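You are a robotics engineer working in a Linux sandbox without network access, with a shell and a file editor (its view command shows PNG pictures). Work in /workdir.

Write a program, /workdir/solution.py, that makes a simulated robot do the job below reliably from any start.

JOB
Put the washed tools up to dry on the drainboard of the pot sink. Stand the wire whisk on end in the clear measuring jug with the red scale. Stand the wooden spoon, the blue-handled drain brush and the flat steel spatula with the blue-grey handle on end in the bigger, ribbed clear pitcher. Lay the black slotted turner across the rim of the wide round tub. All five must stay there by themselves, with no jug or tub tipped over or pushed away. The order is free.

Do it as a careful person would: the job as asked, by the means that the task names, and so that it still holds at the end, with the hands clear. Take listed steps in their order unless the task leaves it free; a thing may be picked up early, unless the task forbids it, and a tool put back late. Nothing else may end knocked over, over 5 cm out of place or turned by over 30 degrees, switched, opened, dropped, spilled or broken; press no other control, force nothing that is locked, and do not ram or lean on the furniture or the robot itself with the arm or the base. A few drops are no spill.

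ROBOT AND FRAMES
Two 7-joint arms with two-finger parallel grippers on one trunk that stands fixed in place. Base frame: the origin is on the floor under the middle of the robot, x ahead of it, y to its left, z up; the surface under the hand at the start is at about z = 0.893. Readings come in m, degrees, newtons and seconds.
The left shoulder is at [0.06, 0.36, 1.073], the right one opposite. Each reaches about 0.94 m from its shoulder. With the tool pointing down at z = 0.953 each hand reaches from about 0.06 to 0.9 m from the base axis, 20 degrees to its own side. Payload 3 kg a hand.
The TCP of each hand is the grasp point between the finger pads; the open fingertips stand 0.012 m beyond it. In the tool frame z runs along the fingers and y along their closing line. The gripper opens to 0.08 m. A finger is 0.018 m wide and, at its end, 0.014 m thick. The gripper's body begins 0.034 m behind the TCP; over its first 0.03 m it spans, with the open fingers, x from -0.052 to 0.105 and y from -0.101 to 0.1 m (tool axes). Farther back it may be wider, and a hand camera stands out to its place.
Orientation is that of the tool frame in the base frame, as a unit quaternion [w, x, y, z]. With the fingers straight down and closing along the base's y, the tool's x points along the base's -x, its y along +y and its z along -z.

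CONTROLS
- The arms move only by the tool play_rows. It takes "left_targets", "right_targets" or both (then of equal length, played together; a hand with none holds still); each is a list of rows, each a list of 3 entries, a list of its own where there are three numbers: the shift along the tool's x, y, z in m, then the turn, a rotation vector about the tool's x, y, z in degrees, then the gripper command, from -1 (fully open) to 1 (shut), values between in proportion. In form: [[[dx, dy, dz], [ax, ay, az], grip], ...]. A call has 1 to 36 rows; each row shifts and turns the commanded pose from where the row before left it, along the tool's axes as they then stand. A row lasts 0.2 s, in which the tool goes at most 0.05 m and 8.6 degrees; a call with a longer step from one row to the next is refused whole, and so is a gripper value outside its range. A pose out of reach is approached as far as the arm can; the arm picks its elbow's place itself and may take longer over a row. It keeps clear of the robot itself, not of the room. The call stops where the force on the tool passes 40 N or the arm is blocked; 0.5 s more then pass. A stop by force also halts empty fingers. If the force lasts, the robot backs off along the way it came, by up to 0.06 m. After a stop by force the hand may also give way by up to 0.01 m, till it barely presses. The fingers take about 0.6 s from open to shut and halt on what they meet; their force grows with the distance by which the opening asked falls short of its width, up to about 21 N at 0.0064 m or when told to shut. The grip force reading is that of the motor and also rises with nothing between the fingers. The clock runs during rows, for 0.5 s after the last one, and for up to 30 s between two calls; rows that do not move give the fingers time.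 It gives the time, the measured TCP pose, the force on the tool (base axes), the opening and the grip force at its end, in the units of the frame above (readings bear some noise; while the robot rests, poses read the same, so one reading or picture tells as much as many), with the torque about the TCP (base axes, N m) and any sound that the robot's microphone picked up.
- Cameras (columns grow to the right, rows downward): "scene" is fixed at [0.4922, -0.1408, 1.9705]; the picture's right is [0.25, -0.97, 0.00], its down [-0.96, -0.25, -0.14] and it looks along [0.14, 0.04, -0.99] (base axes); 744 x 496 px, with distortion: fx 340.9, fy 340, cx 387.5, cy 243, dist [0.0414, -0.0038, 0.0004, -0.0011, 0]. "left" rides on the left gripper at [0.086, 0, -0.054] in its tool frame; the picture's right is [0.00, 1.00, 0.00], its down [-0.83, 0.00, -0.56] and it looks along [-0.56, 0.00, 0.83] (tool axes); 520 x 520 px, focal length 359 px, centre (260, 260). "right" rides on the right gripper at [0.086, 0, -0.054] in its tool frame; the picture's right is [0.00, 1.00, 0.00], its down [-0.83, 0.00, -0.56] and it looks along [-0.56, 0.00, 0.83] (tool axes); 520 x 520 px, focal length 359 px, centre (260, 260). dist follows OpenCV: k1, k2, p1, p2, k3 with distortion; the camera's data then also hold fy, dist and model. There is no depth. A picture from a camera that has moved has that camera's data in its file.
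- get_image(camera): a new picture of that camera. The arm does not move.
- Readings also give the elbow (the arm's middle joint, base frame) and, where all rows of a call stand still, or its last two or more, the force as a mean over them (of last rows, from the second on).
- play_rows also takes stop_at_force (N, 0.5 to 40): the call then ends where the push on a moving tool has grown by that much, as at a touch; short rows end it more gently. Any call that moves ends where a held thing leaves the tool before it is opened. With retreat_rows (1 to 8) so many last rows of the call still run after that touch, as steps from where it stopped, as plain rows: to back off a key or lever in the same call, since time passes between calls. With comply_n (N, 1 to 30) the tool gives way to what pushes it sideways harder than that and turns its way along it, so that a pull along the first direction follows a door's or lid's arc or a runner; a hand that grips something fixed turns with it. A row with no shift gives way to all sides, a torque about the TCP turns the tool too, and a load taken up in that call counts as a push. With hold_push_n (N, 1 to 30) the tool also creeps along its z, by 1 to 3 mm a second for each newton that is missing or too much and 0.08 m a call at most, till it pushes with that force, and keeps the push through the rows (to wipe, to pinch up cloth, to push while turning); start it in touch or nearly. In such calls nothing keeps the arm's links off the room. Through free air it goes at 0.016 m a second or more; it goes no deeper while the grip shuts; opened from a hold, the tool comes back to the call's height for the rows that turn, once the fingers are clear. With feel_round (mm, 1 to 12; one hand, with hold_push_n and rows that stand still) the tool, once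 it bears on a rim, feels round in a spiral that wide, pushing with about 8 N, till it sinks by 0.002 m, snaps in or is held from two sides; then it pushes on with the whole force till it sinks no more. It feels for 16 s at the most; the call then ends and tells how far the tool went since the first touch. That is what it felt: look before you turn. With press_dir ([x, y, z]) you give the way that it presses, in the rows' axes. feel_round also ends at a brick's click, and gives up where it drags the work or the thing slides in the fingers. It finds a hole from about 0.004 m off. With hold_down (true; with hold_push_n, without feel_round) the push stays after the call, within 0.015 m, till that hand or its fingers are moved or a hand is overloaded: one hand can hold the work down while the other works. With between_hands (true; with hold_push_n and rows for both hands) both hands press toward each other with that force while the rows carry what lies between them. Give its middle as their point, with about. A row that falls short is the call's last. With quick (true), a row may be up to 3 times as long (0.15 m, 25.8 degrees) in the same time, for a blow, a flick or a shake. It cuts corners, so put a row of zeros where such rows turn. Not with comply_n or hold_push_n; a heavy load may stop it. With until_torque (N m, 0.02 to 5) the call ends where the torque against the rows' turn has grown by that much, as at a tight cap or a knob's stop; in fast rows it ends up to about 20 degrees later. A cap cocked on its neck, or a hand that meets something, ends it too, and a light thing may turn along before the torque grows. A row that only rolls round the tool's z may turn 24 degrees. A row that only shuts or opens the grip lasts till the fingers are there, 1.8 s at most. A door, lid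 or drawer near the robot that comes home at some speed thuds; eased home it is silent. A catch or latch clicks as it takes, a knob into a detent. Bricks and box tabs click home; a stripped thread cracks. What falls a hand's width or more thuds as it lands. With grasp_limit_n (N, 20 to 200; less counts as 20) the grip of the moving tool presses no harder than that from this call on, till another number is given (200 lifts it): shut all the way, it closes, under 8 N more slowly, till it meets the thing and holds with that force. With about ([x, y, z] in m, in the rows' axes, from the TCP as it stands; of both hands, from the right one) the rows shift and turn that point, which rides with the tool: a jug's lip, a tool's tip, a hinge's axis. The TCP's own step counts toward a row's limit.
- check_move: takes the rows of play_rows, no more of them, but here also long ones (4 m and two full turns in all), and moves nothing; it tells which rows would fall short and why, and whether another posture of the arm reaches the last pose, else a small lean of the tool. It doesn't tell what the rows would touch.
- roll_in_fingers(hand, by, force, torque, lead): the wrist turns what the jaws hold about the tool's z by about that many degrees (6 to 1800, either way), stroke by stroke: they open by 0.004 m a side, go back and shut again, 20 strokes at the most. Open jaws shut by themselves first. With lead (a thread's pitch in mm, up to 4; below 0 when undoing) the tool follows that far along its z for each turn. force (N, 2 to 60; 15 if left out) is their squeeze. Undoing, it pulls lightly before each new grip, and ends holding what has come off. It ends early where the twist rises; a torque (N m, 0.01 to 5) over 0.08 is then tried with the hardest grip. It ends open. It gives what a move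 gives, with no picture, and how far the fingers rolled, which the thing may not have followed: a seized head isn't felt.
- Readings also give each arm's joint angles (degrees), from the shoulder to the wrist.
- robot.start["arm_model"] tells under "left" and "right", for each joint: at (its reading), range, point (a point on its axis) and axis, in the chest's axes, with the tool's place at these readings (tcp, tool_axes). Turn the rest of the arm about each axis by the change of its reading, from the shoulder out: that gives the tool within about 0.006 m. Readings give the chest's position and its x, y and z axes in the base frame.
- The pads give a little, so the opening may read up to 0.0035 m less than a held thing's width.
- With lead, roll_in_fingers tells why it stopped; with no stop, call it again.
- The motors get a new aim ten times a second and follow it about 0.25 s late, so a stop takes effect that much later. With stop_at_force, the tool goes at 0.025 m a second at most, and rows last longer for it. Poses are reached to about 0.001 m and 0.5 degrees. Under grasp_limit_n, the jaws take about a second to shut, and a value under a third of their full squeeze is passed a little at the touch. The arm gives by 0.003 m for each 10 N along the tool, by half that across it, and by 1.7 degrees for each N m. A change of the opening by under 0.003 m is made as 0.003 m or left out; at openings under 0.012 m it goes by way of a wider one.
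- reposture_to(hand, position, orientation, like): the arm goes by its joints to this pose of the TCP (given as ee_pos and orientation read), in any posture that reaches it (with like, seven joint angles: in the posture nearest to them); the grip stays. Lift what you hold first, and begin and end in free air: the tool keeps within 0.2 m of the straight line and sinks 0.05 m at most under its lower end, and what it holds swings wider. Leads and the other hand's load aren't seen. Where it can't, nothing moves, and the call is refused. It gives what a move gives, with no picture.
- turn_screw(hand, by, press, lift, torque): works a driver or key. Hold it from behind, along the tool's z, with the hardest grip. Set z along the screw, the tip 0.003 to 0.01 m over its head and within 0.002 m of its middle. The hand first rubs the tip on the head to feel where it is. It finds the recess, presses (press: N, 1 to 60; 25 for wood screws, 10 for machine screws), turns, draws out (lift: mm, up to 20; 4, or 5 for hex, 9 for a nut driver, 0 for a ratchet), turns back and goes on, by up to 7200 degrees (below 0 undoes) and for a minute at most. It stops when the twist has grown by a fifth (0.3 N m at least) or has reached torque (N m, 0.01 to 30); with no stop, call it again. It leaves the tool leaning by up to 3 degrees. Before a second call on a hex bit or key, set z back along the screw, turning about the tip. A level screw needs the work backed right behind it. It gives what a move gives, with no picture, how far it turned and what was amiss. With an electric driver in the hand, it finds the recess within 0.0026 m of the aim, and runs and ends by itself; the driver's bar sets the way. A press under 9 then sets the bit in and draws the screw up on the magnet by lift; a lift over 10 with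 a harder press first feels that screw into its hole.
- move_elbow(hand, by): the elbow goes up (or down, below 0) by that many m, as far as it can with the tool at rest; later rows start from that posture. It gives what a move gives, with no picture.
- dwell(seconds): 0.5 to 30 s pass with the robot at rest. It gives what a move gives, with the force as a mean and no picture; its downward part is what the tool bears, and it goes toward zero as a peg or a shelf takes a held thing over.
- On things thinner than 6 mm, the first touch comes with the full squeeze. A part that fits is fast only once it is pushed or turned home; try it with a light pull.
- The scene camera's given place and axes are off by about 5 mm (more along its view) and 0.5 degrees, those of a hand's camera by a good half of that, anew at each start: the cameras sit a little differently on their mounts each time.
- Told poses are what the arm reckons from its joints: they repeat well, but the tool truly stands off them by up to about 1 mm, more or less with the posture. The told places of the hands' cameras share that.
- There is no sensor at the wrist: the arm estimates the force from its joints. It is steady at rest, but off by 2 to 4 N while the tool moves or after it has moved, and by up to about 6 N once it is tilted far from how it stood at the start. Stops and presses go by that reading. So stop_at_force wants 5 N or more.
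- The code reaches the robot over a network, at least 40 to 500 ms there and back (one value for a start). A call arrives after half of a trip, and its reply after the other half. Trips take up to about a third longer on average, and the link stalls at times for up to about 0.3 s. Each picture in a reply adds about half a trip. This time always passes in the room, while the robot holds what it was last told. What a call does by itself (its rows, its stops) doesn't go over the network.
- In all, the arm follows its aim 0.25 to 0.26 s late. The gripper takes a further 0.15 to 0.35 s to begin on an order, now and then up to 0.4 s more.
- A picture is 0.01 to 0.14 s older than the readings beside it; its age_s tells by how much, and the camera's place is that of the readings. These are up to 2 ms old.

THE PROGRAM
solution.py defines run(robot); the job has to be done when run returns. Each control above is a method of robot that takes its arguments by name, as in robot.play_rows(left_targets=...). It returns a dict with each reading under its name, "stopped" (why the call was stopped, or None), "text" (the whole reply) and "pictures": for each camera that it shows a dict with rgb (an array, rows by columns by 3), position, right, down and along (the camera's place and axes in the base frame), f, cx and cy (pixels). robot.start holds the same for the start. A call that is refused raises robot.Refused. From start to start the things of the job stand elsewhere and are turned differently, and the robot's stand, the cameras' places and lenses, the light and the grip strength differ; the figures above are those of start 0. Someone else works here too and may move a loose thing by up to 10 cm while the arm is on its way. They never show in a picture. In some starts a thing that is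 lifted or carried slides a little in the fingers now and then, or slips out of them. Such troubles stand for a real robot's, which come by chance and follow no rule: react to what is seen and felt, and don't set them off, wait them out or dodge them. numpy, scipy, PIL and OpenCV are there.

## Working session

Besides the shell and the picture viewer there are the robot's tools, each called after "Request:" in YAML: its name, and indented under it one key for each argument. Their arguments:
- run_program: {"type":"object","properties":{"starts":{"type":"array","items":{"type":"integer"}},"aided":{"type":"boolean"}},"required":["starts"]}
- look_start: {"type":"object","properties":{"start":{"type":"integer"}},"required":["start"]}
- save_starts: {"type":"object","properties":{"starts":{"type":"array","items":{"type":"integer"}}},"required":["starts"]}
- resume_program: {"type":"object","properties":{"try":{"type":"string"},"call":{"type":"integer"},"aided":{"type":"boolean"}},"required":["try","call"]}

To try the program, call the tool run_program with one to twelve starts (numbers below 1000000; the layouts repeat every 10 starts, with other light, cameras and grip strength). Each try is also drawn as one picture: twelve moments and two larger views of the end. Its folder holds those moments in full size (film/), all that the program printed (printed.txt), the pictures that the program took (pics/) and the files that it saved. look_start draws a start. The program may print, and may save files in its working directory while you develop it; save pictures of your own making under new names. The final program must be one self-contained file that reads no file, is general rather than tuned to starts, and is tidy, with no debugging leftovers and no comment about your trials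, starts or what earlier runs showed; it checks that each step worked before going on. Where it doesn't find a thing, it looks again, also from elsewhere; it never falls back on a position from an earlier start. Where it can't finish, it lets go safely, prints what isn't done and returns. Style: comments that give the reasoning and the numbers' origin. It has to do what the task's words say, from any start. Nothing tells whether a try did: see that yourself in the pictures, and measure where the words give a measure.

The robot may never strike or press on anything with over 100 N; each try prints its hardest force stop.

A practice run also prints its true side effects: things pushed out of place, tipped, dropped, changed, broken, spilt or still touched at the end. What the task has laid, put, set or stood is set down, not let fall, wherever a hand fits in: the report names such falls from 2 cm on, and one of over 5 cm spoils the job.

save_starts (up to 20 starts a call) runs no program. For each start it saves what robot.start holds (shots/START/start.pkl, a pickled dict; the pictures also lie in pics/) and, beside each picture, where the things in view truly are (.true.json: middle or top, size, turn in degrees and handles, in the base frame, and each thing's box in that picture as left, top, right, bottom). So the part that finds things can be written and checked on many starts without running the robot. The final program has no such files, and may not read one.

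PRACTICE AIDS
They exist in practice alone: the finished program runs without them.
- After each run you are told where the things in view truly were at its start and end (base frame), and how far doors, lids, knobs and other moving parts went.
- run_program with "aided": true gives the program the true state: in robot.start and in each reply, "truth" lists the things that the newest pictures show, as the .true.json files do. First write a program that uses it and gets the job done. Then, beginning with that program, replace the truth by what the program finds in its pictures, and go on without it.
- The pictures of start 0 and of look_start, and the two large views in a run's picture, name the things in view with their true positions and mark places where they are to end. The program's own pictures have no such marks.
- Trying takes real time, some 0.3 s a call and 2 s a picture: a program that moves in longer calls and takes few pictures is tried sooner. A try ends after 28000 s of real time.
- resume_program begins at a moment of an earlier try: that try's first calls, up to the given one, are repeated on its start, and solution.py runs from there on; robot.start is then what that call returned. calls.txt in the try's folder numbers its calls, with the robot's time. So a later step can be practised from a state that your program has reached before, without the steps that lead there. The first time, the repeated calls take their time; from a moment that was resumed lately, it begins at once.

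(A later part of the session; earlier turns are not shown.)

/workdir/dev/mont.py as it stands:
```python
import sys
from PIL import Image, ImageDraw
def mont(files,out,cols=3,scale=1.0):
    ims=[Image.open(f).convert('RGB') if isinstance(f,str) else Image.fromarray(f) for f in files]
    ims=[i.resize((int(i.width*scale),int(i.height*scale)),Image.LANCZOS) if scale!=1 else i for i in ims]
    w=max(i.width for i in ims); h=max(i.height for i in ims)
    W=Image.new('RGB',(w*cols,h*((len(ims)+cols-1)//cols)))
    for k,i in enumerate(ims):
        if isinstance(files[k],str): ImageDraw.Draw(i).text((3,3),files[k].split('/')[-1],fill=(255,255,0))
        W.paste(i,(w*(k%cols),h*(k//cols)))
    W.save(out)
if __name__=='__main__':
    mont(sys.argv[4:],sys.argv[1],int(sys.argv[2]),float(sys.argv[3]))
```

```bash
cd /workdir; cat dev/e3.py; cat dev/p_see.py; cat /tmp/t.py; cat dev/tr.py
```

```text
NAMES={'whisk':'whisk','spoon':'wooden spoon','brush':'drain brush','spatula':'grey-handled spatula','turner':'turner'}
def world_from_truth(t,w=None):
    T={o['name']:o for o in t}; w=w or World()
    for n,a,b in (('jug','measure sink','measuring jug'),('pitcher','pitcher sink','pitcher')):
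        if a in T: w.vessels[n]=(*T[a]['top'][:2],T[a]['yaw'])
    if 'round tub' in T: w.vessels['tub']=(*T['round tub']['centre'][:2],0)
    for n,m in NAMES.items():
        if m not in T or n in w.put: continue
        o=T[m]; yaw=o['yaw']+(90 if n=='brush' else 180 if n=='spatula' else 0)
        w.tools[n]=TOOLS[n].lying(*o['centre'][:2],yaw)
    if w.corner is None:
        o=T['grey-handled spatula']['centre']; w.corner=(o[0]-0.567+0.305,o[1]+0.01+0.255)
    return w

def plan_standing(world,arm,q,here,tool,extra=()):
    plans=[]
    for g in grasps(world,tool):
        hover=(g['pose'][0]+0.07*Z,g['pose'][1]); lift=(g['pose'][0]+0.09*Z,g['pose'][1])
        heads=[swing(here,hover,way,0.03,16)+chain(hover,(g['pose'],2),(lift,2)) for way in ways_round(here,hover)]
        qs,room,links=arm.follow(q,*stack(heads))
        k=int(np.argmax(room))
        if room[k]<3: continue
        cands=[]
        for f in stands(world,tool,g['held'],extra):
            for way in ways_round(lift,f['before']):
                cands.append(dict(f,grasp=g,approach=heads[k][:16],lift=lift,carry=swing(lift,f['before'],way,0.06,20)))
        if not cands: continue
        p,R=stack([c['carry']+c['path'] for c in cands])
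        qq,room2,links=arm.follow(qs[k,-1],p,R)
        ok=np.nonzero(room2>3)[0]
        if not len(ok): continue
        lg=links_gap(world,links[ok],(tool.name,),extra)
        cg=np.minimum(hand_gap(world,(p[ok,:20],R[ok,:20]),0.03,(tool.name,),extra).min(1),load_gap(world,(p[ok,:20],R[ok,:20]),tool,g['held'],(),extra).min(1))
        for i,a,b in zip(ok,lg,cg):
            if a>0.015 and b>0.02:
                c=cands[i]; c['room']=room2[i]; c['q']=qq[i]
                c['cost']+=g['cost']+max(0,20-min(room2[i],room[k]))/10+20*max(0,0.05-min(a,b))
                plans.append(c)
    return sorted(plans,key=lambda c:c['cost'])

def rows_for(start,path,grip,step=0.04,turn=7.):
    rows=[]; a=start
    for b in path:
        d,ang=apart(a,b)
        for c in between(a,b,max(1,int(np.ceil(max(d/step,ang/turn))))):
            rows.append([(a[1].T@(c[0]-a[0])).tolist(),np.degrees(Rot.from_matrix(a[1].T@c[1]).as_rotvec()).tolist(),grip]); a=c
    return rows
class Bot:
    def __init__(s,robot):
        s.r=robot; s.last=robot.start; s.grip={'left':-1,'right':-1}; s.arms={h:Arm(robot.start,h) for h in s.grip}
    def pose(s,h):
        w,x,y,z=s.last[h+'_orientation']; return np.array(s.last[h+'_ee_pos']),Rot.from_quat([x,y,z,w]).as_matrix()
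    def q(s,h): return np.radians(s.last[h+'_joint angles'])
    def go(s,h,path,step=0.04,turn=7.,tag='',**kw):
        rows=rows_for(s.pose(h),path,s.grip[h],step,turn)
        for i in range(0,len(rows),36):
            s.last=s.r.play_rows(**{h+'_targets':rows[i:i+36]},**kw)
            if s.last['stopped']: print('STOPPED',s.last['stopped']); break
        d,a=apart(s.pose(h),path[-1])
        print(h,tag,'t',s.last['clock'],'err %.4f %.1f'%(d,a),'q',np.round(s.last[h+'_joint angles']).astype(int),'F',s.last[h+'_force'],'open',s.last[h+'_opening'])
    def open(s,h,w):
        s.grip[h]=1-2*w/0.08
        s.last=s.r.play_rows(**{h+'_targets':[[[0,0,0],[0,0,0],s.grip[h]]]})
def show(r,names):
    for o in r['truth']:
        if o['name'] in names: print('    ',o['name'],o['centre'],'yaw',o['yaw'],'tilt',o['tilt'],o['foot_top_z'],o.get('handles'))
def run(robot):
    b=Bot(robot); w=world_from_truth(robot.start['truth'])
    b.go('left',[(np.array([0.40,0.58,1.25]),DOWN)])
    park=(np.array([0.45,-0.45,1.25]),DOWN)
    b.go('right',[park]); qh=b.q('right')
    for name in ('spatula','spoon','brush','whisk'):
        r=robot.get_image(camera='scene'); world_from_truth(r['truth'],w); tool=TOOLS[name]
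        plans=plan_standing(w,b.arms['right'],b.q('right'),b.pose('right'),tool)
        print(name,len(plans),'plans')
        if not plans: continue
        c=plans[0]; g=c['grasp']
        print({k:np.round(c[k],3) for k in ('heading','lean_to','angle','cost','room','gap','load')},np.degrees(c['q'][[19,23,28,31]]).round())
        b.grip['right']=1-2*g['opening']/0.08
        b.go('right',c['approach'],tag='hover'); 
        b.go('right',[g['pose']],0.02,tag='down'); show(b.last,[NAMES[name]])
        b.open('right',0)
        b.go('right',[c['lift']]+c['carry']+[c['above']],tag='above'); show(b.last,[NAMES[name]])
        b.go('right',[c['bottom']],0.02,tag='bottom'); show(b.last,[NAMES[name]])
        b.go('right',[c['leaning']],0.01,3,tag='lean'); show(b.last,[NAMES[name]])
        w.tools[name]=held_pose(b.pose('right'),g['held']); w.put.add(name)
        b.open('right',g['opening']); show(b.last,[NAMES[name]])
        b.go('right',[c['clear']],0.02,tag='clear'); show(b.last,[NAMES[name]])
        robot.get_image(camera='right')
        up=(c['clear'][0]-0.1*bearing(c['heading'])+0.1*Z,c['clear'][1])
        opts=[[up]+swing(up,park,way,0.05,16) for way in (0,1,-1)]
        _,room,_=b.arms['right'].follow(b.q('right'),*stack(opts))
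        b.go('right',opts[int(np.argmax(room))],tag='park')
        b.last=robot.reposture_to(hand='right',position=park[0].tolist(),orientation=[0,0,1,0],like=np.degrees(qh).tolist())
        print('repost',b.last['clock'],b.last['right_joint angles'],np.degrees(qh))
        show(robot.get_image(camera='scene'),[NAMES[n] for n in w.put]+['pitcher','measuring jug'])
    robot.dwell(seconds=10)
    show(robot.get_image(camera='scene'),[NAMES[n] for n in w.put]+['pitcher','measuring jug'])


def ramp(x, low, high):
    return np.clip((x - low) / (high - low), 0, 1)


def blur(image, sigma):
    return cv2.GaussianBlur(image, (0, 0), sigma)


class View:
    def __init__(self, picture, robot_balls=()):
        self.pic = picture
        self.place = np.asarray(picture["position"], float)
        self.axes = np.array([picture["right"], picture["down"], picture["along"]], float).T
        log = np.log(blur(picture["rgb"].astype(np.float32), 0.8) + 12)
        grey = log.mean(2)
        free = np.ones(grey.shape, np.float32)
        for ball in robot_balls:
            depth = (ball[:3] - self.place) @ self.axes[:, 2]
            if depth > 1.5 * ball[3]:
                u, v = self.project(ball[:3])
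                if max(abs(u), abs(v)) < 2000:
                    cv2.circle(free, (int(u), int(v)), int(picture["f"] * ball[3] / depth), 0, -1)
        self.free = free

        warm, green = log[..., 0] - log[..., 2], log[..., 1] - (log[..., 0] + log[..., 2]) / 2
        steel = (grey > np.percentile(grey, 35)) & (grey < max(5.5, np.percentile(grey, 60)))
        warm, green = warm - np.median(warm[steel]), green - np.median(green[steel])

        gx, gy = (cv2.Sobel(blur(log, 0.6), cv2.CV_32F, *d) / 8 for d in ((1, 0), (0, 1)))
        lx, ly = gx.mean(2), gy.mean(2)
        grain = np.percentile(np.hypot(lx, ly), 30)
        faint = np.dstack([lx * lx - ly * ly, 2 * lx * ly]) / (lx * lx + ly * ly + (2.5 * grain) ** 2)[..., None]
        power = (gx * gx + gy * gy).mean(2)
        bold = np.dstack([(gx * gx - gy * gy).mean(2), 2 * (gx * gy).mean(2)]) / (power + 0.04 ** 2)[..., None]
        around = cv2.morphologyEx(grey, cv2.MORPH_CLOSE, np.ones((41, 41), np.uint8))
        plain = 1 - ramp(np.abs(warm - 0.01), 0.07, 0.14)
        maps = {
            "faint": faint, "bold": bold,
            "wood": ramp(warm, 0.22, 0.38) * ramp(green, -0.06, -0.01) * (1 - 0.6 * ramp(warm, 0.85, 1.05)),
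            "bristle": ramp(warm, 0.3, 0.8) * ramp(green, -0.06, -0.01),
            "navy": ramp(-warm, 0.15, 0.30),
            "slate": ramp(-warm, 0.06, 0.13) * (1 - ramp(-warm, 0.26, 0.36)),
            "black": ramp(around - grey, 0.15, 0.40) * plain,
            "wire": ramp(blur(np.abs(grey - cv2.medianBlur(grey, 5)) + np.sqrt(power), 1.0), 0.015, 0.05) * plain,
            "red": ramp(blur(-green, 1.5), 0.03, 0.09) * ramp(blur(warm, 1.5), 0.02, 0.10)}
        self.maps = {k: (m * (free if m.ndim == 2 else free[..., None])).astype(np.float32) for k, m in maps.items()}
        self.blurred = {}

    def project(self, pts):
        local = (pts - self.place) @ self.axes
        xy = local[..., :2] / np.maximum(local[..., 2:], 0.01)
        pic = self.pic
        if pic.get("dist") is not None:
            k1, k2, p1, p2, k3 = pic["dist"]
            x, y = xy[..., 0], xy[..., 1]
            r2 = np.minimum(x * x + y * y, 3)
            gain = 1 + r2 * (k1 + r2 * (k2 + r2 * k3))
            xy = np.stack([x * gain + 2 * p1 * x * y + p2 * (r2 + 2 * x * x), y * gain + p1 * (r2 + 2 * y * y) + 2 * p2 * x * y], -1)
        return xy * (pic["f"], pic.get("fy", pic["f"])) + (pic["cx"] - 0.5, pic["cy"] - 0.5)

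    def sample(self, name, uv, sigma):
        if (name, sigma) not in self.blurred:
            self.blurred[name, sigma] = self.free if name == "free" else blur(self.maps[name], sigma)
        uv = np.clip(uv, -9, 9999).astype(np.float32)
        return cv2.remap(self.blurred[name, sigma], uv, None, cv2.INTER_LINEAR, borderValue=0)

    def along(self, name, lines, sigma):
        """How well the picture's edges follow each piece of the polylines (fits, lines, points, 3): -1 to 1."""
        uv = self.project(lines)
        d = np.diff(uv, axis=2).reshape(len(uv), -1, 2)
        field = self.sample(name, ((uv[:, :, 1:] + uv[:, :, :-1]) / 2).reshape(len(uv), -1, 2), sigma)
        dx, dy = d[..., 0], d[..., 1]
        return (field[..., 0] * (dy * dy - dx * dx) - field[..., 1] * 2 * dx * dy) / (dx * dx + dy * dy + 0.3)

    def seen(self, pts):
        return self.sample("free", self.project(pts)[None], 0).mean()


RNG = np.random.default_rng(0)


def refine(score, x, spread, rounds=6, n=240):
    """Cross-entropy search for the top of score near x."""
    x, shape = np.array(x, float), np.diag(np.square(spread, dtype=float))
    best, top = x, -np.inf
    for _ in range(rounds):
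        trials = RNG.multivariate_normal(x, shape, n, method="cholesky")
        trials[0], trials[1] = best, x
        values = score(trials)
        order = np.argsort(-values)[:n // 10]
        best, top = trials[order[0]], values[order[0]]
        x = trials[order].mean(0)
        shape = 0.8 * np.atleast_2d(np.cov(trials[order].T)) + 0.2 * shape
    return best, float(top)


def peaks(score, trials, scale, count):
    """The best trials that differ from each other by more than scale."""
    values = np.concatenate([score(trials[k:k + 3000]) for k in range(0, len(trials), 3000)])
    found = []
    for _ in range(count):
        k = np.argmax(values)
        if values[k] == -np.inf:
            break
        found.append(trials[k])
        values[(np.abs(trials - trials[k]) < scale).all(1)] = -np.inf
    return found


def grid(*ranges):
    return np.stack(np.meshgrid(*ranges, indexing="ij"), -1).reshape(-1, len(ranges))


def board_grid(corner, step, margin):
    x, y = corner
    return grid(np.arange(x + margin, x + DEPTH - margin, step), np.arange(y - WIDTH + margin - 0.02, y - margin, step))


def find_corner(views):
    t = np.linspace(0, 1, 16)[:, None]
    rail, r = RAIL_TOP - RAIL_RADIUS, RAIL_RADIUS
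    ends = [((d, -0.04, rail), (d, -WIDTH, rail)) for d in (-r, r)]
    ends += [((0.04, d, rail), (DEPTH - 0.04, d, rail)) for d in (-r, r)]
    ends += [((DEPTH, -0.04, BOARD + 0.004), (DEPTH, -WIDTH, BOARD + 0.004)), ((0.05, -WIDTH - 0.005, BOARD), (0.58, -WIDTH - 0.005, BOARD))]
    lines = np.array([np.array(a) + t * (np.array(b) - a) for a, b in ends])

    def score(xy):
        placed = lines + np.pad(xy, ((0, 0), (0, 1)))[:, None, None]
        return np.mean([v.along("bold", placed, 1.5).mean(1) for v in views], 0)

    start = peaks(score, grid(np.arange(0.05, 0.5, 0.006), np.arange(0, 0.6, 0.006)), 0.03, 1)[0]
    return refine(score, start, (0.005, 0.005), 3)


def ring(radius, z, degrees):
    return np.asarray(radius)[..., None] * bearing(degrees) + np.asarray(z)[..., None] * Z


HANDLES = {"pitcher": [(68, 153), (95, 152), (112, 135), (119, 100), (115, 70), (100, 42), (75, 28), (60, 28)],
           "jug": [(58, 113), (72, 115), (85, 114), (96, 100), (99, 80), (100, 60), (100, 45), (100, 28)]}


def vessel_score(views, vessel, fits, sigma):
    """fits: rows of x, y and, if it is to count, the handle's azimuth."""
    origin = np.column_stack([fits[:, :2], np.full(len(fits), BOARD)])[:, None, None]
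    turn = np.linspace(0, 360, 33)
    circles = origin + np.stack([ring(vessel.rim + 0.001, vessel.height, turn), ring(vessel.base - 0.001, vessel.floor, turn)])
    flare = (vessel.rim - vessel.base) / vessel.height
    total = 0
    for view in views:
        to_camera = view.place - origin[:, 0, 0]
        reach = np.hypot(to_camera[:, 0], to_camera[:, 1])
        half = np.degrees(np.arccos(np.clip((vessel.base + flare * to_camera[:, 2]) / reach, 0, 1)))
        sides = np.degrees(np.arctan2(to_camera[:, 1], to_camera[:, 0]))[:, None] + half[:, None] * (-1, 1)
        z = np.linspace(0.01, vessel.height - 0.01, 7)
        walls = origin + ring(vessel.base + flare * z, z, sides[..., None] + 0 * z)
        total += 0.75 * view.along("faint", circles, sigma).mean(1) + 0.25 * view.along("faint", walls, sigma).mean(1)
        if fits.shape[1] < 3 or not vessel.handle:
            continue
        yaw = fits[:, 2, None, None]
        r, z = np.array(HANDLES[vessel.name]).T / 1000
        total += 0.25 * view.along("faint", origin + ring(r, z, yaw + 0 * z), 2.0).mean(1)
        if vessel.name == "pitcher":
            z = np.linspace(0.025, 0.13, 4)
            ribs = origin + ring(vessel.base + flare * z + 0.001, z, yaw + np.arange(0, 360, 22.5)[:, None] + 0 * z)
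            total += 0.6 * view.along("faint", ribs, sigma).mean(1)
        z = np.linspace(0.035, 0.118, 5)
        scale = origin + ring(0.040 + 0.11 * z, z, yaw + np.array([-110, -97, -84])[:, None] + 0 * z)
        red = view.sample("red", view.project(scale).reshape(len(fits), -1, 2), 1.5).mean(1)
        total += 0.4 * red if vessel.name == "jug" else -0.2 * red
    return total / len(views)


def find_vessel(views, vessel, spots):
    found = []
    for xy in peaks(lambda f: vessel_score(views, vessel, f, 2.0), spots, 0.02, 6):
        xy, _ = refine(lambda f: vessel_score(views, vessel, f, 1.2), xy, (0.004, 0.004), 2, 80)
        turns = np.column_stack([np.tile(xy, (120, 1)), np.arange(0, 360, 3)])
        start = turns[np.argmax(vessel_score(views, vessel, turns, 1.2))]
        found.append(refine(lambda f: vessel_score(views, vessel, f, 1.0), start, (0.003, 0.003, 3), 3, 100))
    return sorted(found, key=lambda f: -f[1])


COLOURS = {"whisk": [("wire", -130, 140)], "spoon": [("wood", -150, 150)], "brush": [("navy", -160, 75), ("bristle", 110, 160)],
           "spatula": [("slate", -177, -37)], "turner": [("black", -164, 163)]}


def outline_of(tool):
    """The profile, closed at both ends and cut into pieces of 18 mm at most."""
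    corners = np.vstack([(-tool.half, 0, 0), tool.profile, (tool.half, 0, 0)])
    rows = [corners[0]]
    for a, b in zip(corners, corners[1:]):
        n = int(np.ceil(np.linalg.norm(b - a) / 0.018))
        rows += [a + (b - a) * k / n for k in range(1, n + 1)]
    return np.array(rows)


def tool_score(views, tool, c, A, sigma):
    """c (fits, 3), A (fits, 3, 3): the tool's middles and axes."""
    outline = outline_of(tool)
    weight = np.linalg.norm(np.diff(outline, axis=0), axis=1).clip(0.004)
    shares = (-1, 1, -0.45, 0.45) if tool.name == "whisk" else (-1, 1)
    weight = np.tile(weight, len(shares)) / weight.sum() / len(shares)
    axis, total = A[:, None, :, 0], 0
    for view in views:
        across = unit(np.cross(A[:, :, 0], c - view.place))
        flat, thick = (np.einsum("ij,ij->i", across, A[:, :, k])[:, None] for k in (1, 2))

        def points(s, w, t, shares, beyond=0.0):
            half = np.hypot(w * flat, t * thick) + beyond
            return np.stack([c[:, None] + s[:, None] * axis + (k * half)[..., None] * across[:, None] for k in shares], 1)

        def colour(name, pts):
            return view.sample(name, view.project(pts).reshape(len(c), -1, 2), sigma).mean(1)

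        total += 0.5 * view.along("bold", points(*outline.T, shares), sigma) @ weight
        length = sum(b - a for _, a, b in COLOURS[tool.name])
        for name, a, b in COLOURS[tool.name]:
            s = np.linspace(a + 4, b - 4, 14) / 1000
            ends = np.array([a - 12, a - 6, b + 6, b + 12]) / 1000
            match = (colour(name, points(s, *tool.section(s), (-0.5, 0.5)))
                     - 0.8 * colour(name, points(s, *tool.section(s), (-1, 1), 0.006))
                     - 0.2 * colour(name, points(ends, 0 * ends, 0 * ends, (0,))))
            total += 0.5 * match * (b - a) / length
    return total / len(views)


def lying_poses(tool, fits):
    """fits: rows of x, y, yaw and, if it is not flat on the board, the rise of its two ends."""
    rise = np.abs(fits[:, 3:5]) if fits.shape[1] > 3 else np.zeros((len(fits), 2))
    slope = tool.rest[1] + (rise[:, 1] - rise[:, 0]) / (2 * tool.half)
    A = Rot.from_euler("ZY", np.column_stack([np.radians(fits[:, 2]), -np.arcsin(np.clip(slope, -0.9, 0.9))])).as_matrix()
    return np.column_stack([fits[:, :2], BOARD + tool.rest[0] + rise.mean(1)]), A


def find_lying(views, tool, spots):
    name, a, b = COLOURS[tool.name][0]
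    anchors = np.column_stack([spots, np.full(len(spots), BOARD + tool.rest[0])])
    strength = sum(v.sample(name, v.project(anchors)[None], 1.5)[0] for v in views)
    anchors = spots[np.argsort(-strength)[:500 if name in ("wire", "black") else 200]]
    yaws = np.arange(0, 360, 6.0)
    middle = {"whisk": -0.075, "turner": -0.105}.get(tool.name, (a + b) / 2000)
    trials = np.concatenate([np.column_stack([anchors - middle * bearing(yaw)[:2], np.full(len(anchors), yaw)]) for yaw in yaws])

    def score(fits, sigma):
        return tool_score(views, tool, *lying_poses(tool, fits), sigma)

    found = []
    for start in peaks(lambda f: score(f, 2.5), trials, (0.03, 0.03, 20), 4):
        x, _ = refine(lambda f: score(f, 2.0), start, (0.01, 0.01, 3), 3, 150)
        found.append(refine(lambda f: score(f, 1.0), x, (0.004, 0.004, 1), 3, 150))
    return sorted(found, key=lambda f: -f[1])
import sys,pickle,json,time
exec(''.join(open('/workdir/dev/'+f).read() for f in ('p_geom.py','p_arm.py','p_see.py','tr.py')))
np.set_printoptions(linewidth=200,suppress=True,precision=1)
def balls(st):
    out=[]
    for h in ('left','right'):
        arm=Arm(st,h); p,R,pts,ax=arm.forward(arm.q0[None]); hb=np.vstack([HAND,finger_balls(0.08)])
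        out+=[np.c_[in_world((p[0],R[0]),hb[:,:3]),hb[:,3]],np.c_[arm.link_balls(pts,ax)[0],Arm.LINK_RADII]]
    return np.vstack(out)
for s in range(20):
    st=pickle.load(open(f'/workdir/shots/{s}/start.pkl','rb')); T=true_state(json.load(open(f'/workdir/shots/{s%10}/pics/000_scene.true.json'))['things'])
    t=time.time(); V=[View(st['pictures'][c],balls(st)) for c in ('scene','left','right')]
    c,sc=find_corner(V); o=f"{s} corner {(c-T['spatula'][:2]-(-0.264,0.263))*1000} {sc:.2f}"
    for n,v in VESSELS.items():
        f=find_vessel(V,v,board_grid(c,0.006,v.base)); e=f[0][0]-T[n]; alt=[x[1] for x in f if np.hypot(*(x[0]-f[0][0])[:2])>0.03]
        o+=f" | {n} {e[0]*1000:.0f},{e[1]*1000:.0f},{wrap(e[2]):.0f} {f[0][1]:.2f}/{max(alt+[0]):.2f}"
    o+=f' {time.time()-t:.0f}s\n    '; t=time.time()
    for n,v in TOOLS.items():
        f=find_lying(V,v,board_grid(c,0.006,0.015)); e=f[0][0]-T[n]; alt=[x[1] for x in f if np.hypot(*(x[0]-f[0][0])[:2])>0.03 or abs(wrap(x[0][2]-f[0][0][2]))>20]
        o+=f" | {n} {e[0]*1000:.0f},{e[1]*1000:.0f},{wrap(e[2]):.0f} {f[0][1]:.2f}/{max(alt+[0]):.2f}"
    print(o,f'{time.time()-t:.0f}s',flush=True)
    if s==9: break
NAMES={'whisk':'whisk','spoon':'wooden spoon','brush':'drain brush','spatula':'grey-handled spatula','turner':'turner'}
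def true_state(t):
    T={o['name']:o for o in t}; out={}
    for n,a in (('jug','measure sink'),('pitcher','pitcher sink')):
        if a in T: out[n]=np.array([*T[a]['top'][:2],T[a]['yaw']])
    if 'round tub' in T: out['tub']=np.array([*T['round tub']['centre'][:2],0])
    for n,m in NAMES.items():
        if m in T:
            o=T[m]; out[n]=np.array([*o['centre'][:2],o['yaw']+(90 if n=='brush' else 180 if n=='spatula' else 0)])
    return out
```

View /workdir/start0/pics/000_scene.png

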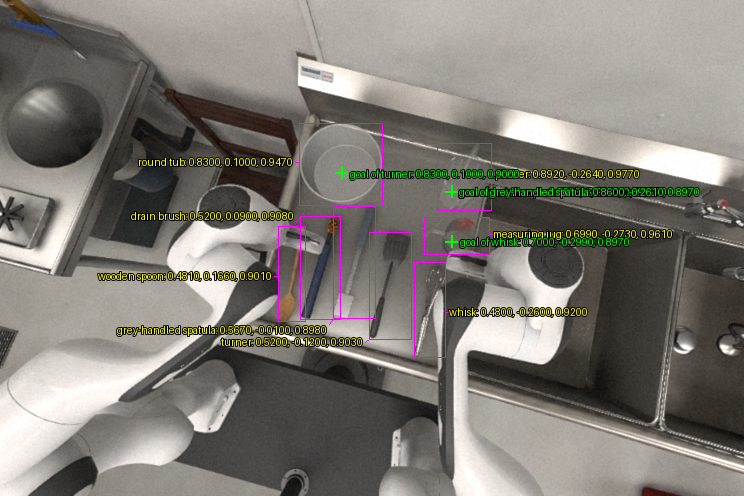

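```bash
cd /workdir; ls runs/004_start1 runs/004_start1/pics runs/004_start1/film; cat runs/004_start1/printed.txt | cut -c1-220 | head -90; cat shots/0/pics/000_scene.true.json | head -c 3000
```

```text
runs/004_start1:
calls.txt
film
film.png
pics
printed.txt
solution.py

runs/004_start1/film:
00_0s.png
01_13s.png
02_38s.png
03_40s.png
04_64s.png
05_79s.png
06_98s.png
07_116s.png
08_126s.png
09_143s.png
10_163s.png
11_164s.png

runs/004_start1/pics:
000_left.json
000_left.png
000_right.json
000_right.png
000_scene.json
000_scene.png
003_scene.json
003_scene.png
015_right.json
015_right.png
019_scene.json
019_scene.png
020_scene.json
020_scene.png
033_right.json
033_right.png
037_scene.json
037_scene.png
038_scene.json
038_scene.png
051_right.json
051_right.png
055_scene.json
055_scene.png
056_scene.json
056_scene.png
068_right.json
068_right.png
072_scene.json
072_scene.png
075_scene.json
075_scene.png
left  t 2.6 err 0.0005 0.2 q [ -7 -29 -20 120  -9  88 -24] F [-0.1, -0.4, 0.6] open 0.0801
right  t 4.8 err 0.0006 0.3 q [  0 -29 -10 120  -5  88  -8] F [0.5, 1.3, -0.6] open 0.0801
spatula 88 plans
{'heading': np.int64(0), 'lean_to': np.int64(0), 'angle': np.float64(15.0), 'cost': np.float64(0.715), 'room': np.float64(36.666), 'gap': np.float64(0.026), 'load': array([0.094, 0.105, 0.119, 0.116, 0.095, 0.087, 0.08 ,
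       0.004, 0.004, 0.006])} [[  39.    0.   -5.  104. -108.   36.  -67.]
 [  33.   20.   -8.   78. -102.   27.  -73.]
 [  37.   26.   -9.   92. -127.   37.  -41.]
 [  29.   37.   -6.   74.  -94.   21.  -75.]]
right hover t 13.1 err 0.0016 0.4 q [  35   24    9  100   -5   56 -134] F [-0.9, 1.8, 0.5] open 0.046
right down t 14.7 err 0.0008 0.4 q [  37   30    7  102   -4   48 -134] F [-0.4, 1.6, 1.0] open 0.046
     grey-handled spatula [0.467, 0.09, 0.898] yaw 0.0 tilt 89 [0.89, 0.907] [[0.59, 0.09, 0.9]]
right above t 21.9 err 0.0018 0.4 q [  32   20   -6   79 -103   28  -73] F [-0.7, 5.8, 0.9] open 0.0255
     grey-handled spatula [0.786, -0.011, 1.269] yaw 0.0 tilt 0 [1.091, 1.446] [[0.785, -0.011, 1.391]]
right bottom t 24.6 err 0.0015 0.3 q [  34   26   -6   92 -127   38  -43] F [1.0, 5.3, 1.5] open 0.0255
     grey-handled spatula [0.786, -0.009, 1.077] yaw 0.0 tilt 0 [0.899, 1.254] [[0.786, -0.009, 1.199]]
right lean t 26.7 err 0.0010 0.5 q [ 26  37  -3  74 -96  22 -74] F [1.1, 5.8, 0.3] open 0.0255
     grey-handled spatula [0.828, -0.01, 1.072] yaw 0.0 tilt 15 [0.898, 1.245] [[0.859, -0.01, 1.19]]
     grey-handled spatula [0.82, -0.01, 1.049] yaw 1.0 tilt 32 [0.895, 1.202] [[0.885, -0.009, 1.153]]
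right clear t 29.6 err 0.0015 0.3 q [ 30  23  -3  90 -99  26 -71] F [0.9, 6.9, 2.3] open 0.0465
     grey-handled spatula [0.82, -0.01, 1.049] yaw 1.0 tilt 32 [0.895, 1.202] [[0.885, -0.009, 1.153]]
right park t 37.8 err 0.0018 0.5 q [ 10 -29 -17 120  -8  89  -5] F [-1.0, 1.4, -0.6] open 0.0465
repost 39.0 [0.0, -28.5, -9.9, 120.3, -4.5, 87.8, -8.5] [  0.3 -28.6 -10.1 120.4  -4.6  87.7  -8.4]
     grey-handled spatula [0.82, -0.01, 1.049] yaw 1.0 tilt 32 [0.895, 1.202] [[0.885, -0.009, 1.153]]
spoon 42 plans
{'heading': np.int64(60), 'lean_to': np.int64(120), 'angle': np.float64(13.0), 'cost': np.float64(1.81), 'room': np.float64(34.643), 'gap': np.float64(0.041), 'load': array([0.075, 0.095, 0.073, 0.056, 0.047, 0.037, 0.02
       0.005, 0.005, 0.006])} [[-22.  -0.  36. 104. 104.  48.  71.]
 [ -9.  21.  41.  81.  91.  29.  74.]
 [-13.  29.  43.  94. 112.  35.  41.]
 [ -6.  28.  43.  94. 112.  25.  32.]]
right hover t 47.6 err 0.0038 0.6 q [ 35  28  41 104 -20  51  79] F [-0.7, 0.2, -0.5] open 0.0335
right down t 49.1 err 0.0005 0.4 q [ 38  33  37 106 -25  43  82] F [-1.1, -0.7, -0.9] open 0.0335
     wooden spoon [0.378, 0.279, 0.901] yaw 5.0 tilt 0 [0.893, 0.909] [[0.319, 0.274, 0.899]]
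right above t 61.2 err 0.0022 0.3 q [-3 20 33 81 93 31 74] F [-5.4, 4.5, 2.2] open 0.0112
     wooden spoon [0.765, 0.013, 1.241] yaw 65.0 tilt 94 [1.092, 1.391] [[0.764, 0.01, 1.301]]
right bottom t 63.9 err 0.0006 0.2 q [ -6  27  34  95 114  38  43] F [-4.3, 4.2, 0.8] open 0.0112
     wooden spoon [0.764, 0.011, 1.049] yaw 63.0 tilt 94 [0.9, 1.199] [[0.763, 0.009, 1.109]]
right lean t 65.8 err 0.0006 0.4 q [  0  25  34  94 114  28  34] F [-5.7, 4.1, 3.0] open 0.0112
     wooden spoon [0.749, 0.036, 1.045] yaw -43.0 tilt 86 [0.894, 1.196] [[0.741, 0.045, 1.103]]
     wooden spoon [0.744, 0.034, 1.044] yaw -32.0 tilt 88 [0.893, 1.195] [[0.734, 0.042, 1.102]]
right clear t 68.6 err 0.0011 0.2 q [ -7  12  34 107 114  36  38] F [-4.8, 5.3, 1.6] open 0.0341
     wooden spoon [0.744, 0.034, 1.044] yaw -32.0 tilt 88 [0.893, 1.195] [[0.734, 0.042, 1.102]]
right park t 76.8 err 0.0010 0.3 q [-24 -28   8 120   4  88 -17] F [0.0, 2.2, 0.1] open 0.0341
repost 78.4 [0.0, -28.4, -9.7, 120.2, -4.7, 87.9, -8.3] [  0.3 -28.6 -10.1 120.4  -4.6  87.7  -8.4]
     wooden spoon [0.744, 0.034, 1.044] yaw -32.0 tilt 88 [0.893, 1.195] [[0.734, 0.042, 1.102]]
     grey-handled spatula [0.82, -0.01, 1.049] yaw 0.0 tilt 32 [0.895, 1.202] [[0.885, -0.01, 1.153]]
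brush 8 plans
{'heading': np.int64(45), 'lean_to': np.int64(270), 'angle': np.float64(11.0), 'cost': np.float64(2.864), 'room': np.float64(23.844), 'gap': np.float64(0.02), 'load': array([0.064, 0.077, 0.07 , 0.051, 0.041, 0.031, 0.02
       0.002, 0.002, 0.003])} [[-11.  -5.  30. 108. 118.  30.  61.]
 [ -2.  20.  35.  81. 108.  14.  60.]
 [ -4.  26.  32.  95. 138.  30.  24.]
 [-10.  24.  32. 102. 140.  43.  29.]]
right hover t 86.8 err 0.0004 0.4 q [ 28  22  39 110 -16  55  74] F [-1.4, 1.7, -0.7] open 0.0502
right down t 88.3 err 0.0011 0.4 q [ 30  28  35 112 -22  47  78] F [-0.5, 0.4, 0.8] open 0.0502
     drain brush [0.42, 0.19, 0.908] yaw -90.0 tilt 0 [0.893, 0.923] None
right above t 100.9 err 0.0042 0.4 q [  1  20  30  81 109  16  61] F [-3.2, 6.3, 1.3] open 0.0291
     drain brush [0.782, -0.018, 1.249] yaw 135.0 tilt 98 [1.089, 1.41] None
right bottom t 103.6 err 0.0011 0.1 q [  0  25  26  95 138  31  26] F [-2.9, 5.9, 2.2] open 0.0291
     drain brush [0.781, -0.017, 1.06] yaw 135.0 tilt 98 [0.9, 1.221] None
right lean t 105.4 err 0.0009 0.2 q [ -6  23  27 103 141  44  31] F [-3.3, 6.8, 0.7] open 0.0291
     drain brush [0.779, -0.045, 1.062] yaw 136.0 tilt 106 [0.904, 1.221] None
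     drain brush [0.784, -0.048, 1.055] yaw 135.0 tilt 106 [0.897, 1.213] None
right clear t 108.2 err 0.0008 0.2 q [-11  11  26 117 140  51  34] F [-4.2, 4.9, 2.6] open 0.0502
     drain brush [0.818, -0.062, 1.048] yaw 133.0 tilt 100 [0.897, 1.2] None
right park t 116.4 err 0.0011 0.3 q [-20 -28   5 121   2  87 -16] F [-2.3, 1.9, -1.0] open 0.0502
repost 117.8 [-0.2, -28.5, -9.5, 120.3, -4.7, 87.7, -8.4] [  0.3 -28.6 -10.1 120.4  -4.6  87.7  -8.4]
     wooden spoon [0.826, 0.025, 1.043] yaw -64.0 tilt 86 [0.892, 1.195] [[0.822, 0.038, 1.101]]
     drain brush [0.818, -0.062, 1.048] yaw 133.0 tilt 100 [0.897, 1.2] None
     grey-handled spatula [0.863, -0.061, 1.058] yaw -41.0 tilt 26 [0.896, 1.22] [[0.903, -0.096, 1.168]]
whisk 48 plans
{'heading': np.int64(-30), 'lean_to': np.int64(330), 'angle': np.float64(24.0), 'cost': np.float64(0.324), 'room': np.float64(32.516), 'gap': np.float64(0.025), 'load': array([0.153, 0.128, 0.105, 0.085, 0.075, 0.068, 0.
       0.002, 0.002, 0.006])} [[  24.  -12.   24.  127.  -95.   79.  -63.]
 [  18.   -4.   17.  119. -104.   68.  -61.]
 [  19.    8.   18.  126. -111.   78.  -43.]
 [  10.   11.   14.  115.  -95.   51.  -60.]]
right hover t 126.0 err 0.0014 0.5 q [  43   -8  -16  142   -3   45 -144] F [-0.3, 0.6, 0.1] open 0.0442
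right down t 127.5 err 0.0008 0.3 q [  43    1  -16  145    1   34 -146] F [-0.7, 0.2, 0.2] open 0.0442
     whisk [0.393, -0.14, 0.92] yaw 173.0 tilt 0 [0.893, 0.946] [[0.473, -0.148, 0.907]]
right above t 134.9 err 0.0019 0.4 q [  15   -4   19  120 -105   68  -60] F [3.5, 6.0, -0.4] open 0.0195
     whisk [0.637, -0.144, 1.203] yaw -21.0 tilt 95 [1.057, 1.35] [[0.642, -0.146, 1.284]]
right bottom t 137.4 err 0.0011 0.4 q [  17    8   20  126 -112   78  -44] F [1.9, 5.8, 0.5] open 0.0195
     whisk [0.638, -0.143, 1.042] yaw -26.0 tilt 94 [0.896, 1.188] [[0.644, -0.145, 1.123]]
right lean t 140.0 err 0.0014 0.5 q [  8  11  16 115 -96  51 -60] F [2.6, 4.3, 0.0] open 0.0195
     whisk [0.682, -0.169, 1.033] yaw 147.0 tilt 70 [0.888, 1.178] [[0.716, -0.189, 1.104]]
     whisk [0.678, -0.165, 1.026] yaw 152.0 tilt 67 [0.881, 1.172] [[0.717, -0.188, 1.094]]
right clear t 142.8 err 0.0007 0.3 q [ 11   2  19 121 -88  55 -64] F [3.8, 4.9, 1.2] open 0.0445
     whisk [0.678, -0.165, 1.026] yaw 152.0 tilt 67 [0.881, 1.172] [[0.717, -0.188, 1.094]]
right park t 151.0 err 0.0013 0.5 q [-11 -28  -2 120   0  87 -13] F [-0.5, 0.6, -0.8] open 0.0445
repost 152.2 [-0.4, -28.3, -9.5, 120.2, -4.5, 87.9, -8.6] [  0.3 -28.6 -10.1 120.4  -4.6  87.7  -8.4]
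     whisk [0.678, -0.165, 1.026] yaw 152.0 tilt 67 [0.881, 1.172] [[0.717, -0.188, 1.094]]
     wooden spoon [0.826, 0.025, 1.043] yaw -64.0 tilt 86 [0.892, 1.195] [[0.822, 0.038, 1.101]]
{"time_s": 0.0, "things": [{"name": "whisk", "centre": [0.48, -0.26, 0.92], "size": [0.289, 0.056, 0.053], "yaw": 0.0, "tilt": 0, "foot_top_z": [0.893, 0.946], "handles": [[0.4, -0.262, 0.907]], "box": [414, 262, 445, 357]}, {"name": "measure sink", "top": [0.7, -0.299, 0.897], "size": [0.059, 0.059], "yaw": 93.0}, {"name": "wooden spoon", "centre": [0.481, 0.166, 0.901], "size": [0.299, 0.048, 0.016], "yaw": -174.0, "tilt": 0, "foot_top_z": [0.893, 0.909], "handles": [[0.54, 0.172, 0.899]], "box": [278, 226, 305, 321]}, {"name": "pitcher sink", "top": [0.86, -0.261, 0.897], "size": [0.08, 0.08], "yaw": -6.0}, {"name": "drain brush", "centre": [0.52, 0.09, 0.908], "size": [0.03, 0.32, 0.03], "yaw": -90.0, "tilt": 0, "foot_top_z": [0.893, 0.923], "box": [300, 216, 340, 319]}, {"name": "grey-handled spatula", "centre": [0.567, -0.01, 0.898], "size": [0.012, 0.048, 0.355], "yaw": 0.0, "tilt": 89, "foot_top_z": [0.89, 0.907], "handles": [[0.69, -0.01, 0.9]], "box": [333, 206, 375, 318]}, {"name": "turner", "centre": [0.52, -0.12, 0.903], "size": [0.327, 0.077, 0.019], "yaw": 0.0, "tilt": 0, "foot_top_z": [0.893, 0.912], "handles": [[0.415, -0.12, 0.902]], "box": [369, 232, 411, 339]}, {"name": "round tub", "centre": [0.83, 0.1, 0.947], "size": [0.236, 0.23, 0.108], "yaw": -90.0, "tilt": 0, "foot_top_z": [0.893, 1.001], "box": [299, 123, 382, 205]}, {"name": "measuring jug", "centre": [0.699, -0.273, 0.961], "size": [0.163, 0.112, 0.135], "yaw": 93.0, "tilt": 0, "foot_top_z": [0.893, 1.028], "box": [424, 217, 489, 254]}, {"name": "pitcher", "centre": [0.892, -0.264, 0.977], "size": [0.192,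 0.128, 0.167], "yaw": -6.0, "tilt": 0, "foot_top_z": [0.893, 1.06], "box": [437, 143, 491, 210]}]}
```

View /workdir/runs/004_start1/film.png

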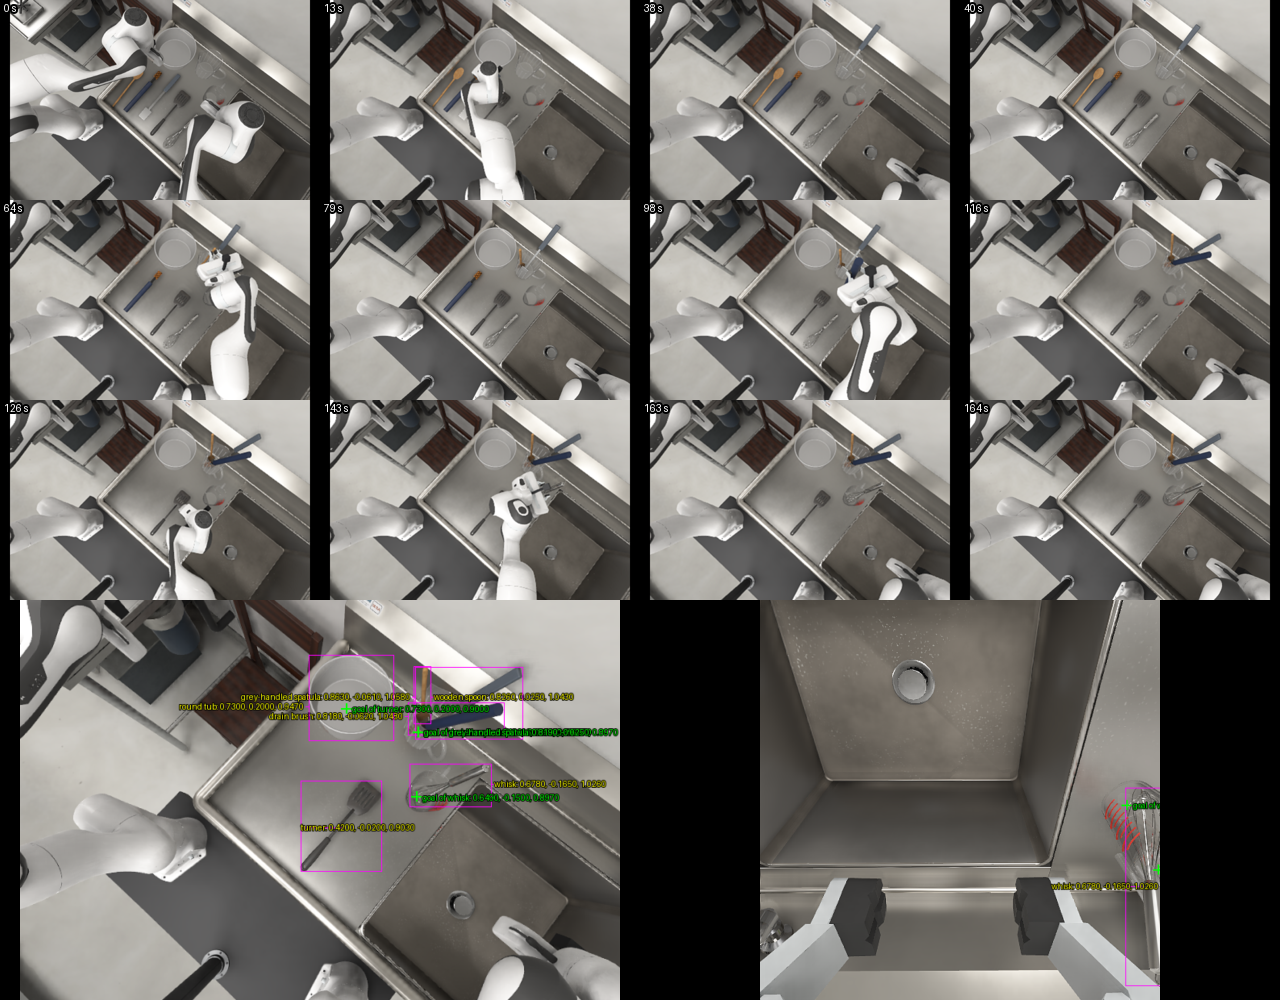

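```bash
cd /workdir; python3 dev/mont.py /tmp/m.png 3 1 runs/004_start1/pics/{003_scene,075_scene,051_right,068_right,033_right,015_right}.png; cat dev/lib0.py | head -50; cat runs/004_start1/pics/051_right.json
```

```text
import time, pickle, os
import numpy as np
import cv2
from scipy.spatial.transform import Rotation as Rot

def unit(v):
    v=np.asarray(v,float); return v/np.linalg.norm(v)
def quat2R(q): return Rot.from_quat([q[1],q[2],q[3],q[0]]).as_matrix()
def R2quat(R):
    x,y,z,w=Rot.from_matrix(R).as_quat(); return [float(w),float(x),float(y),float(z)]
def rot(axis,deg): return Rot.from_rotvec(unit(axis)*np.radians(deg)).as_matrix()
DOWN=np.array([[-1.,0,0],[0,1,0],[0,0,-1]])
CAM_P=np.array([0.086,0,-0.054]); CAM_ALONG=unit([-0.5620,0,0.8271])
def pitched(yaw,pitch):
    "pitch>0: fingers swing forward"
    return rot([0,0,1],yaw)@rot([0,1,0],-pitch)@DOWN
def view_pose(target,yaw,tilt,dist):
    "camera looks at target; tilt from straight down (>0 looks forward along yaw)"
    R=pitched(yaw,tilt-34.2)
    cam=np.asarray(target)-dist*(R@CAM_ALONG)
    return cam-R@CAM_P,R
class Bot:
    def __init__(s,robot):
        s.r=robot; s.last=robot.start; s.grip={'left':-1,'right':-1}; s.n=0; s.log=[]
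    def pose(s,h):
        return np.array(s.last[h+'_ee_pos']),quat2R(s.last[h+'_orientation'])
    def rows(s,h,ways,step=0.04,turn=7.,grip=None):
        p,R=s.pose(h); out=[]
        g=s.grip[h] if grip is None else grip
        for p1,R1 in ways:
            p1=np.asarray(p1,float)
            rv=Rot.from_matrix(R.T@R1).as_rotvec()
            n=max(1,int(np.ceil(max(np.linalg.norm(p1-p)/step,np.degrees(np.linalg.norm(rv))/turn))))
            d=(p1-p)/n; dR=Rot.from_rotvec(rv/n).as_matrix()
            for i in range(n):
                out.append([(R.T@d).tolist(),np.degrees(rv/n).tolist(),g]); R=R@dR
            p,R=p1,R1
        return out
    def go(s,h,ways,step=0.04,turn=7.,**kw):
        rows=s.rows(h,ways,step,turn)
        for i in range(0,len(rows),36):
            t=time.time()
            s.last=s.r.play_rows(**{h+'_targets':rows[i:i+36]},**kw)
            if s.last['stopped']: print('STOPPED',s.last['stopped']); break
        p,R=s.pose(h)
        print(h,'t',s.last['clock'],'err',np.round(p-ways[-1][0],4),round(np.degrees(Rot.from_matrix(R.T@ways[-1][1]).magnitude()),2),'q',s.last[h+'_joint angles'],'F',s.last[h+'_force'],'T',s.last[h+'_torque'],'open',s.last[h+'_opening'],list(s.last.get('pictures',{})))
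        return s.last
    def setgrip(s,h,g,n=1):
        s.grip[h]=g
        s.last=s.r.play_rows(**{h+'_targets':[[[0,0,0],[0,0,0],g]]*n})
{"position": [0.6821, -0.1737, 1.2299], "right": [0.7062, -0.6946, -0.1373], "down": [-0.4001, -0.2316, -0.8867], "along": [0.5842, 0.6811, -0.4415], "f": 359.4, "cx": 260.0, "cy": 260.0, "age_s": 0.037}
```

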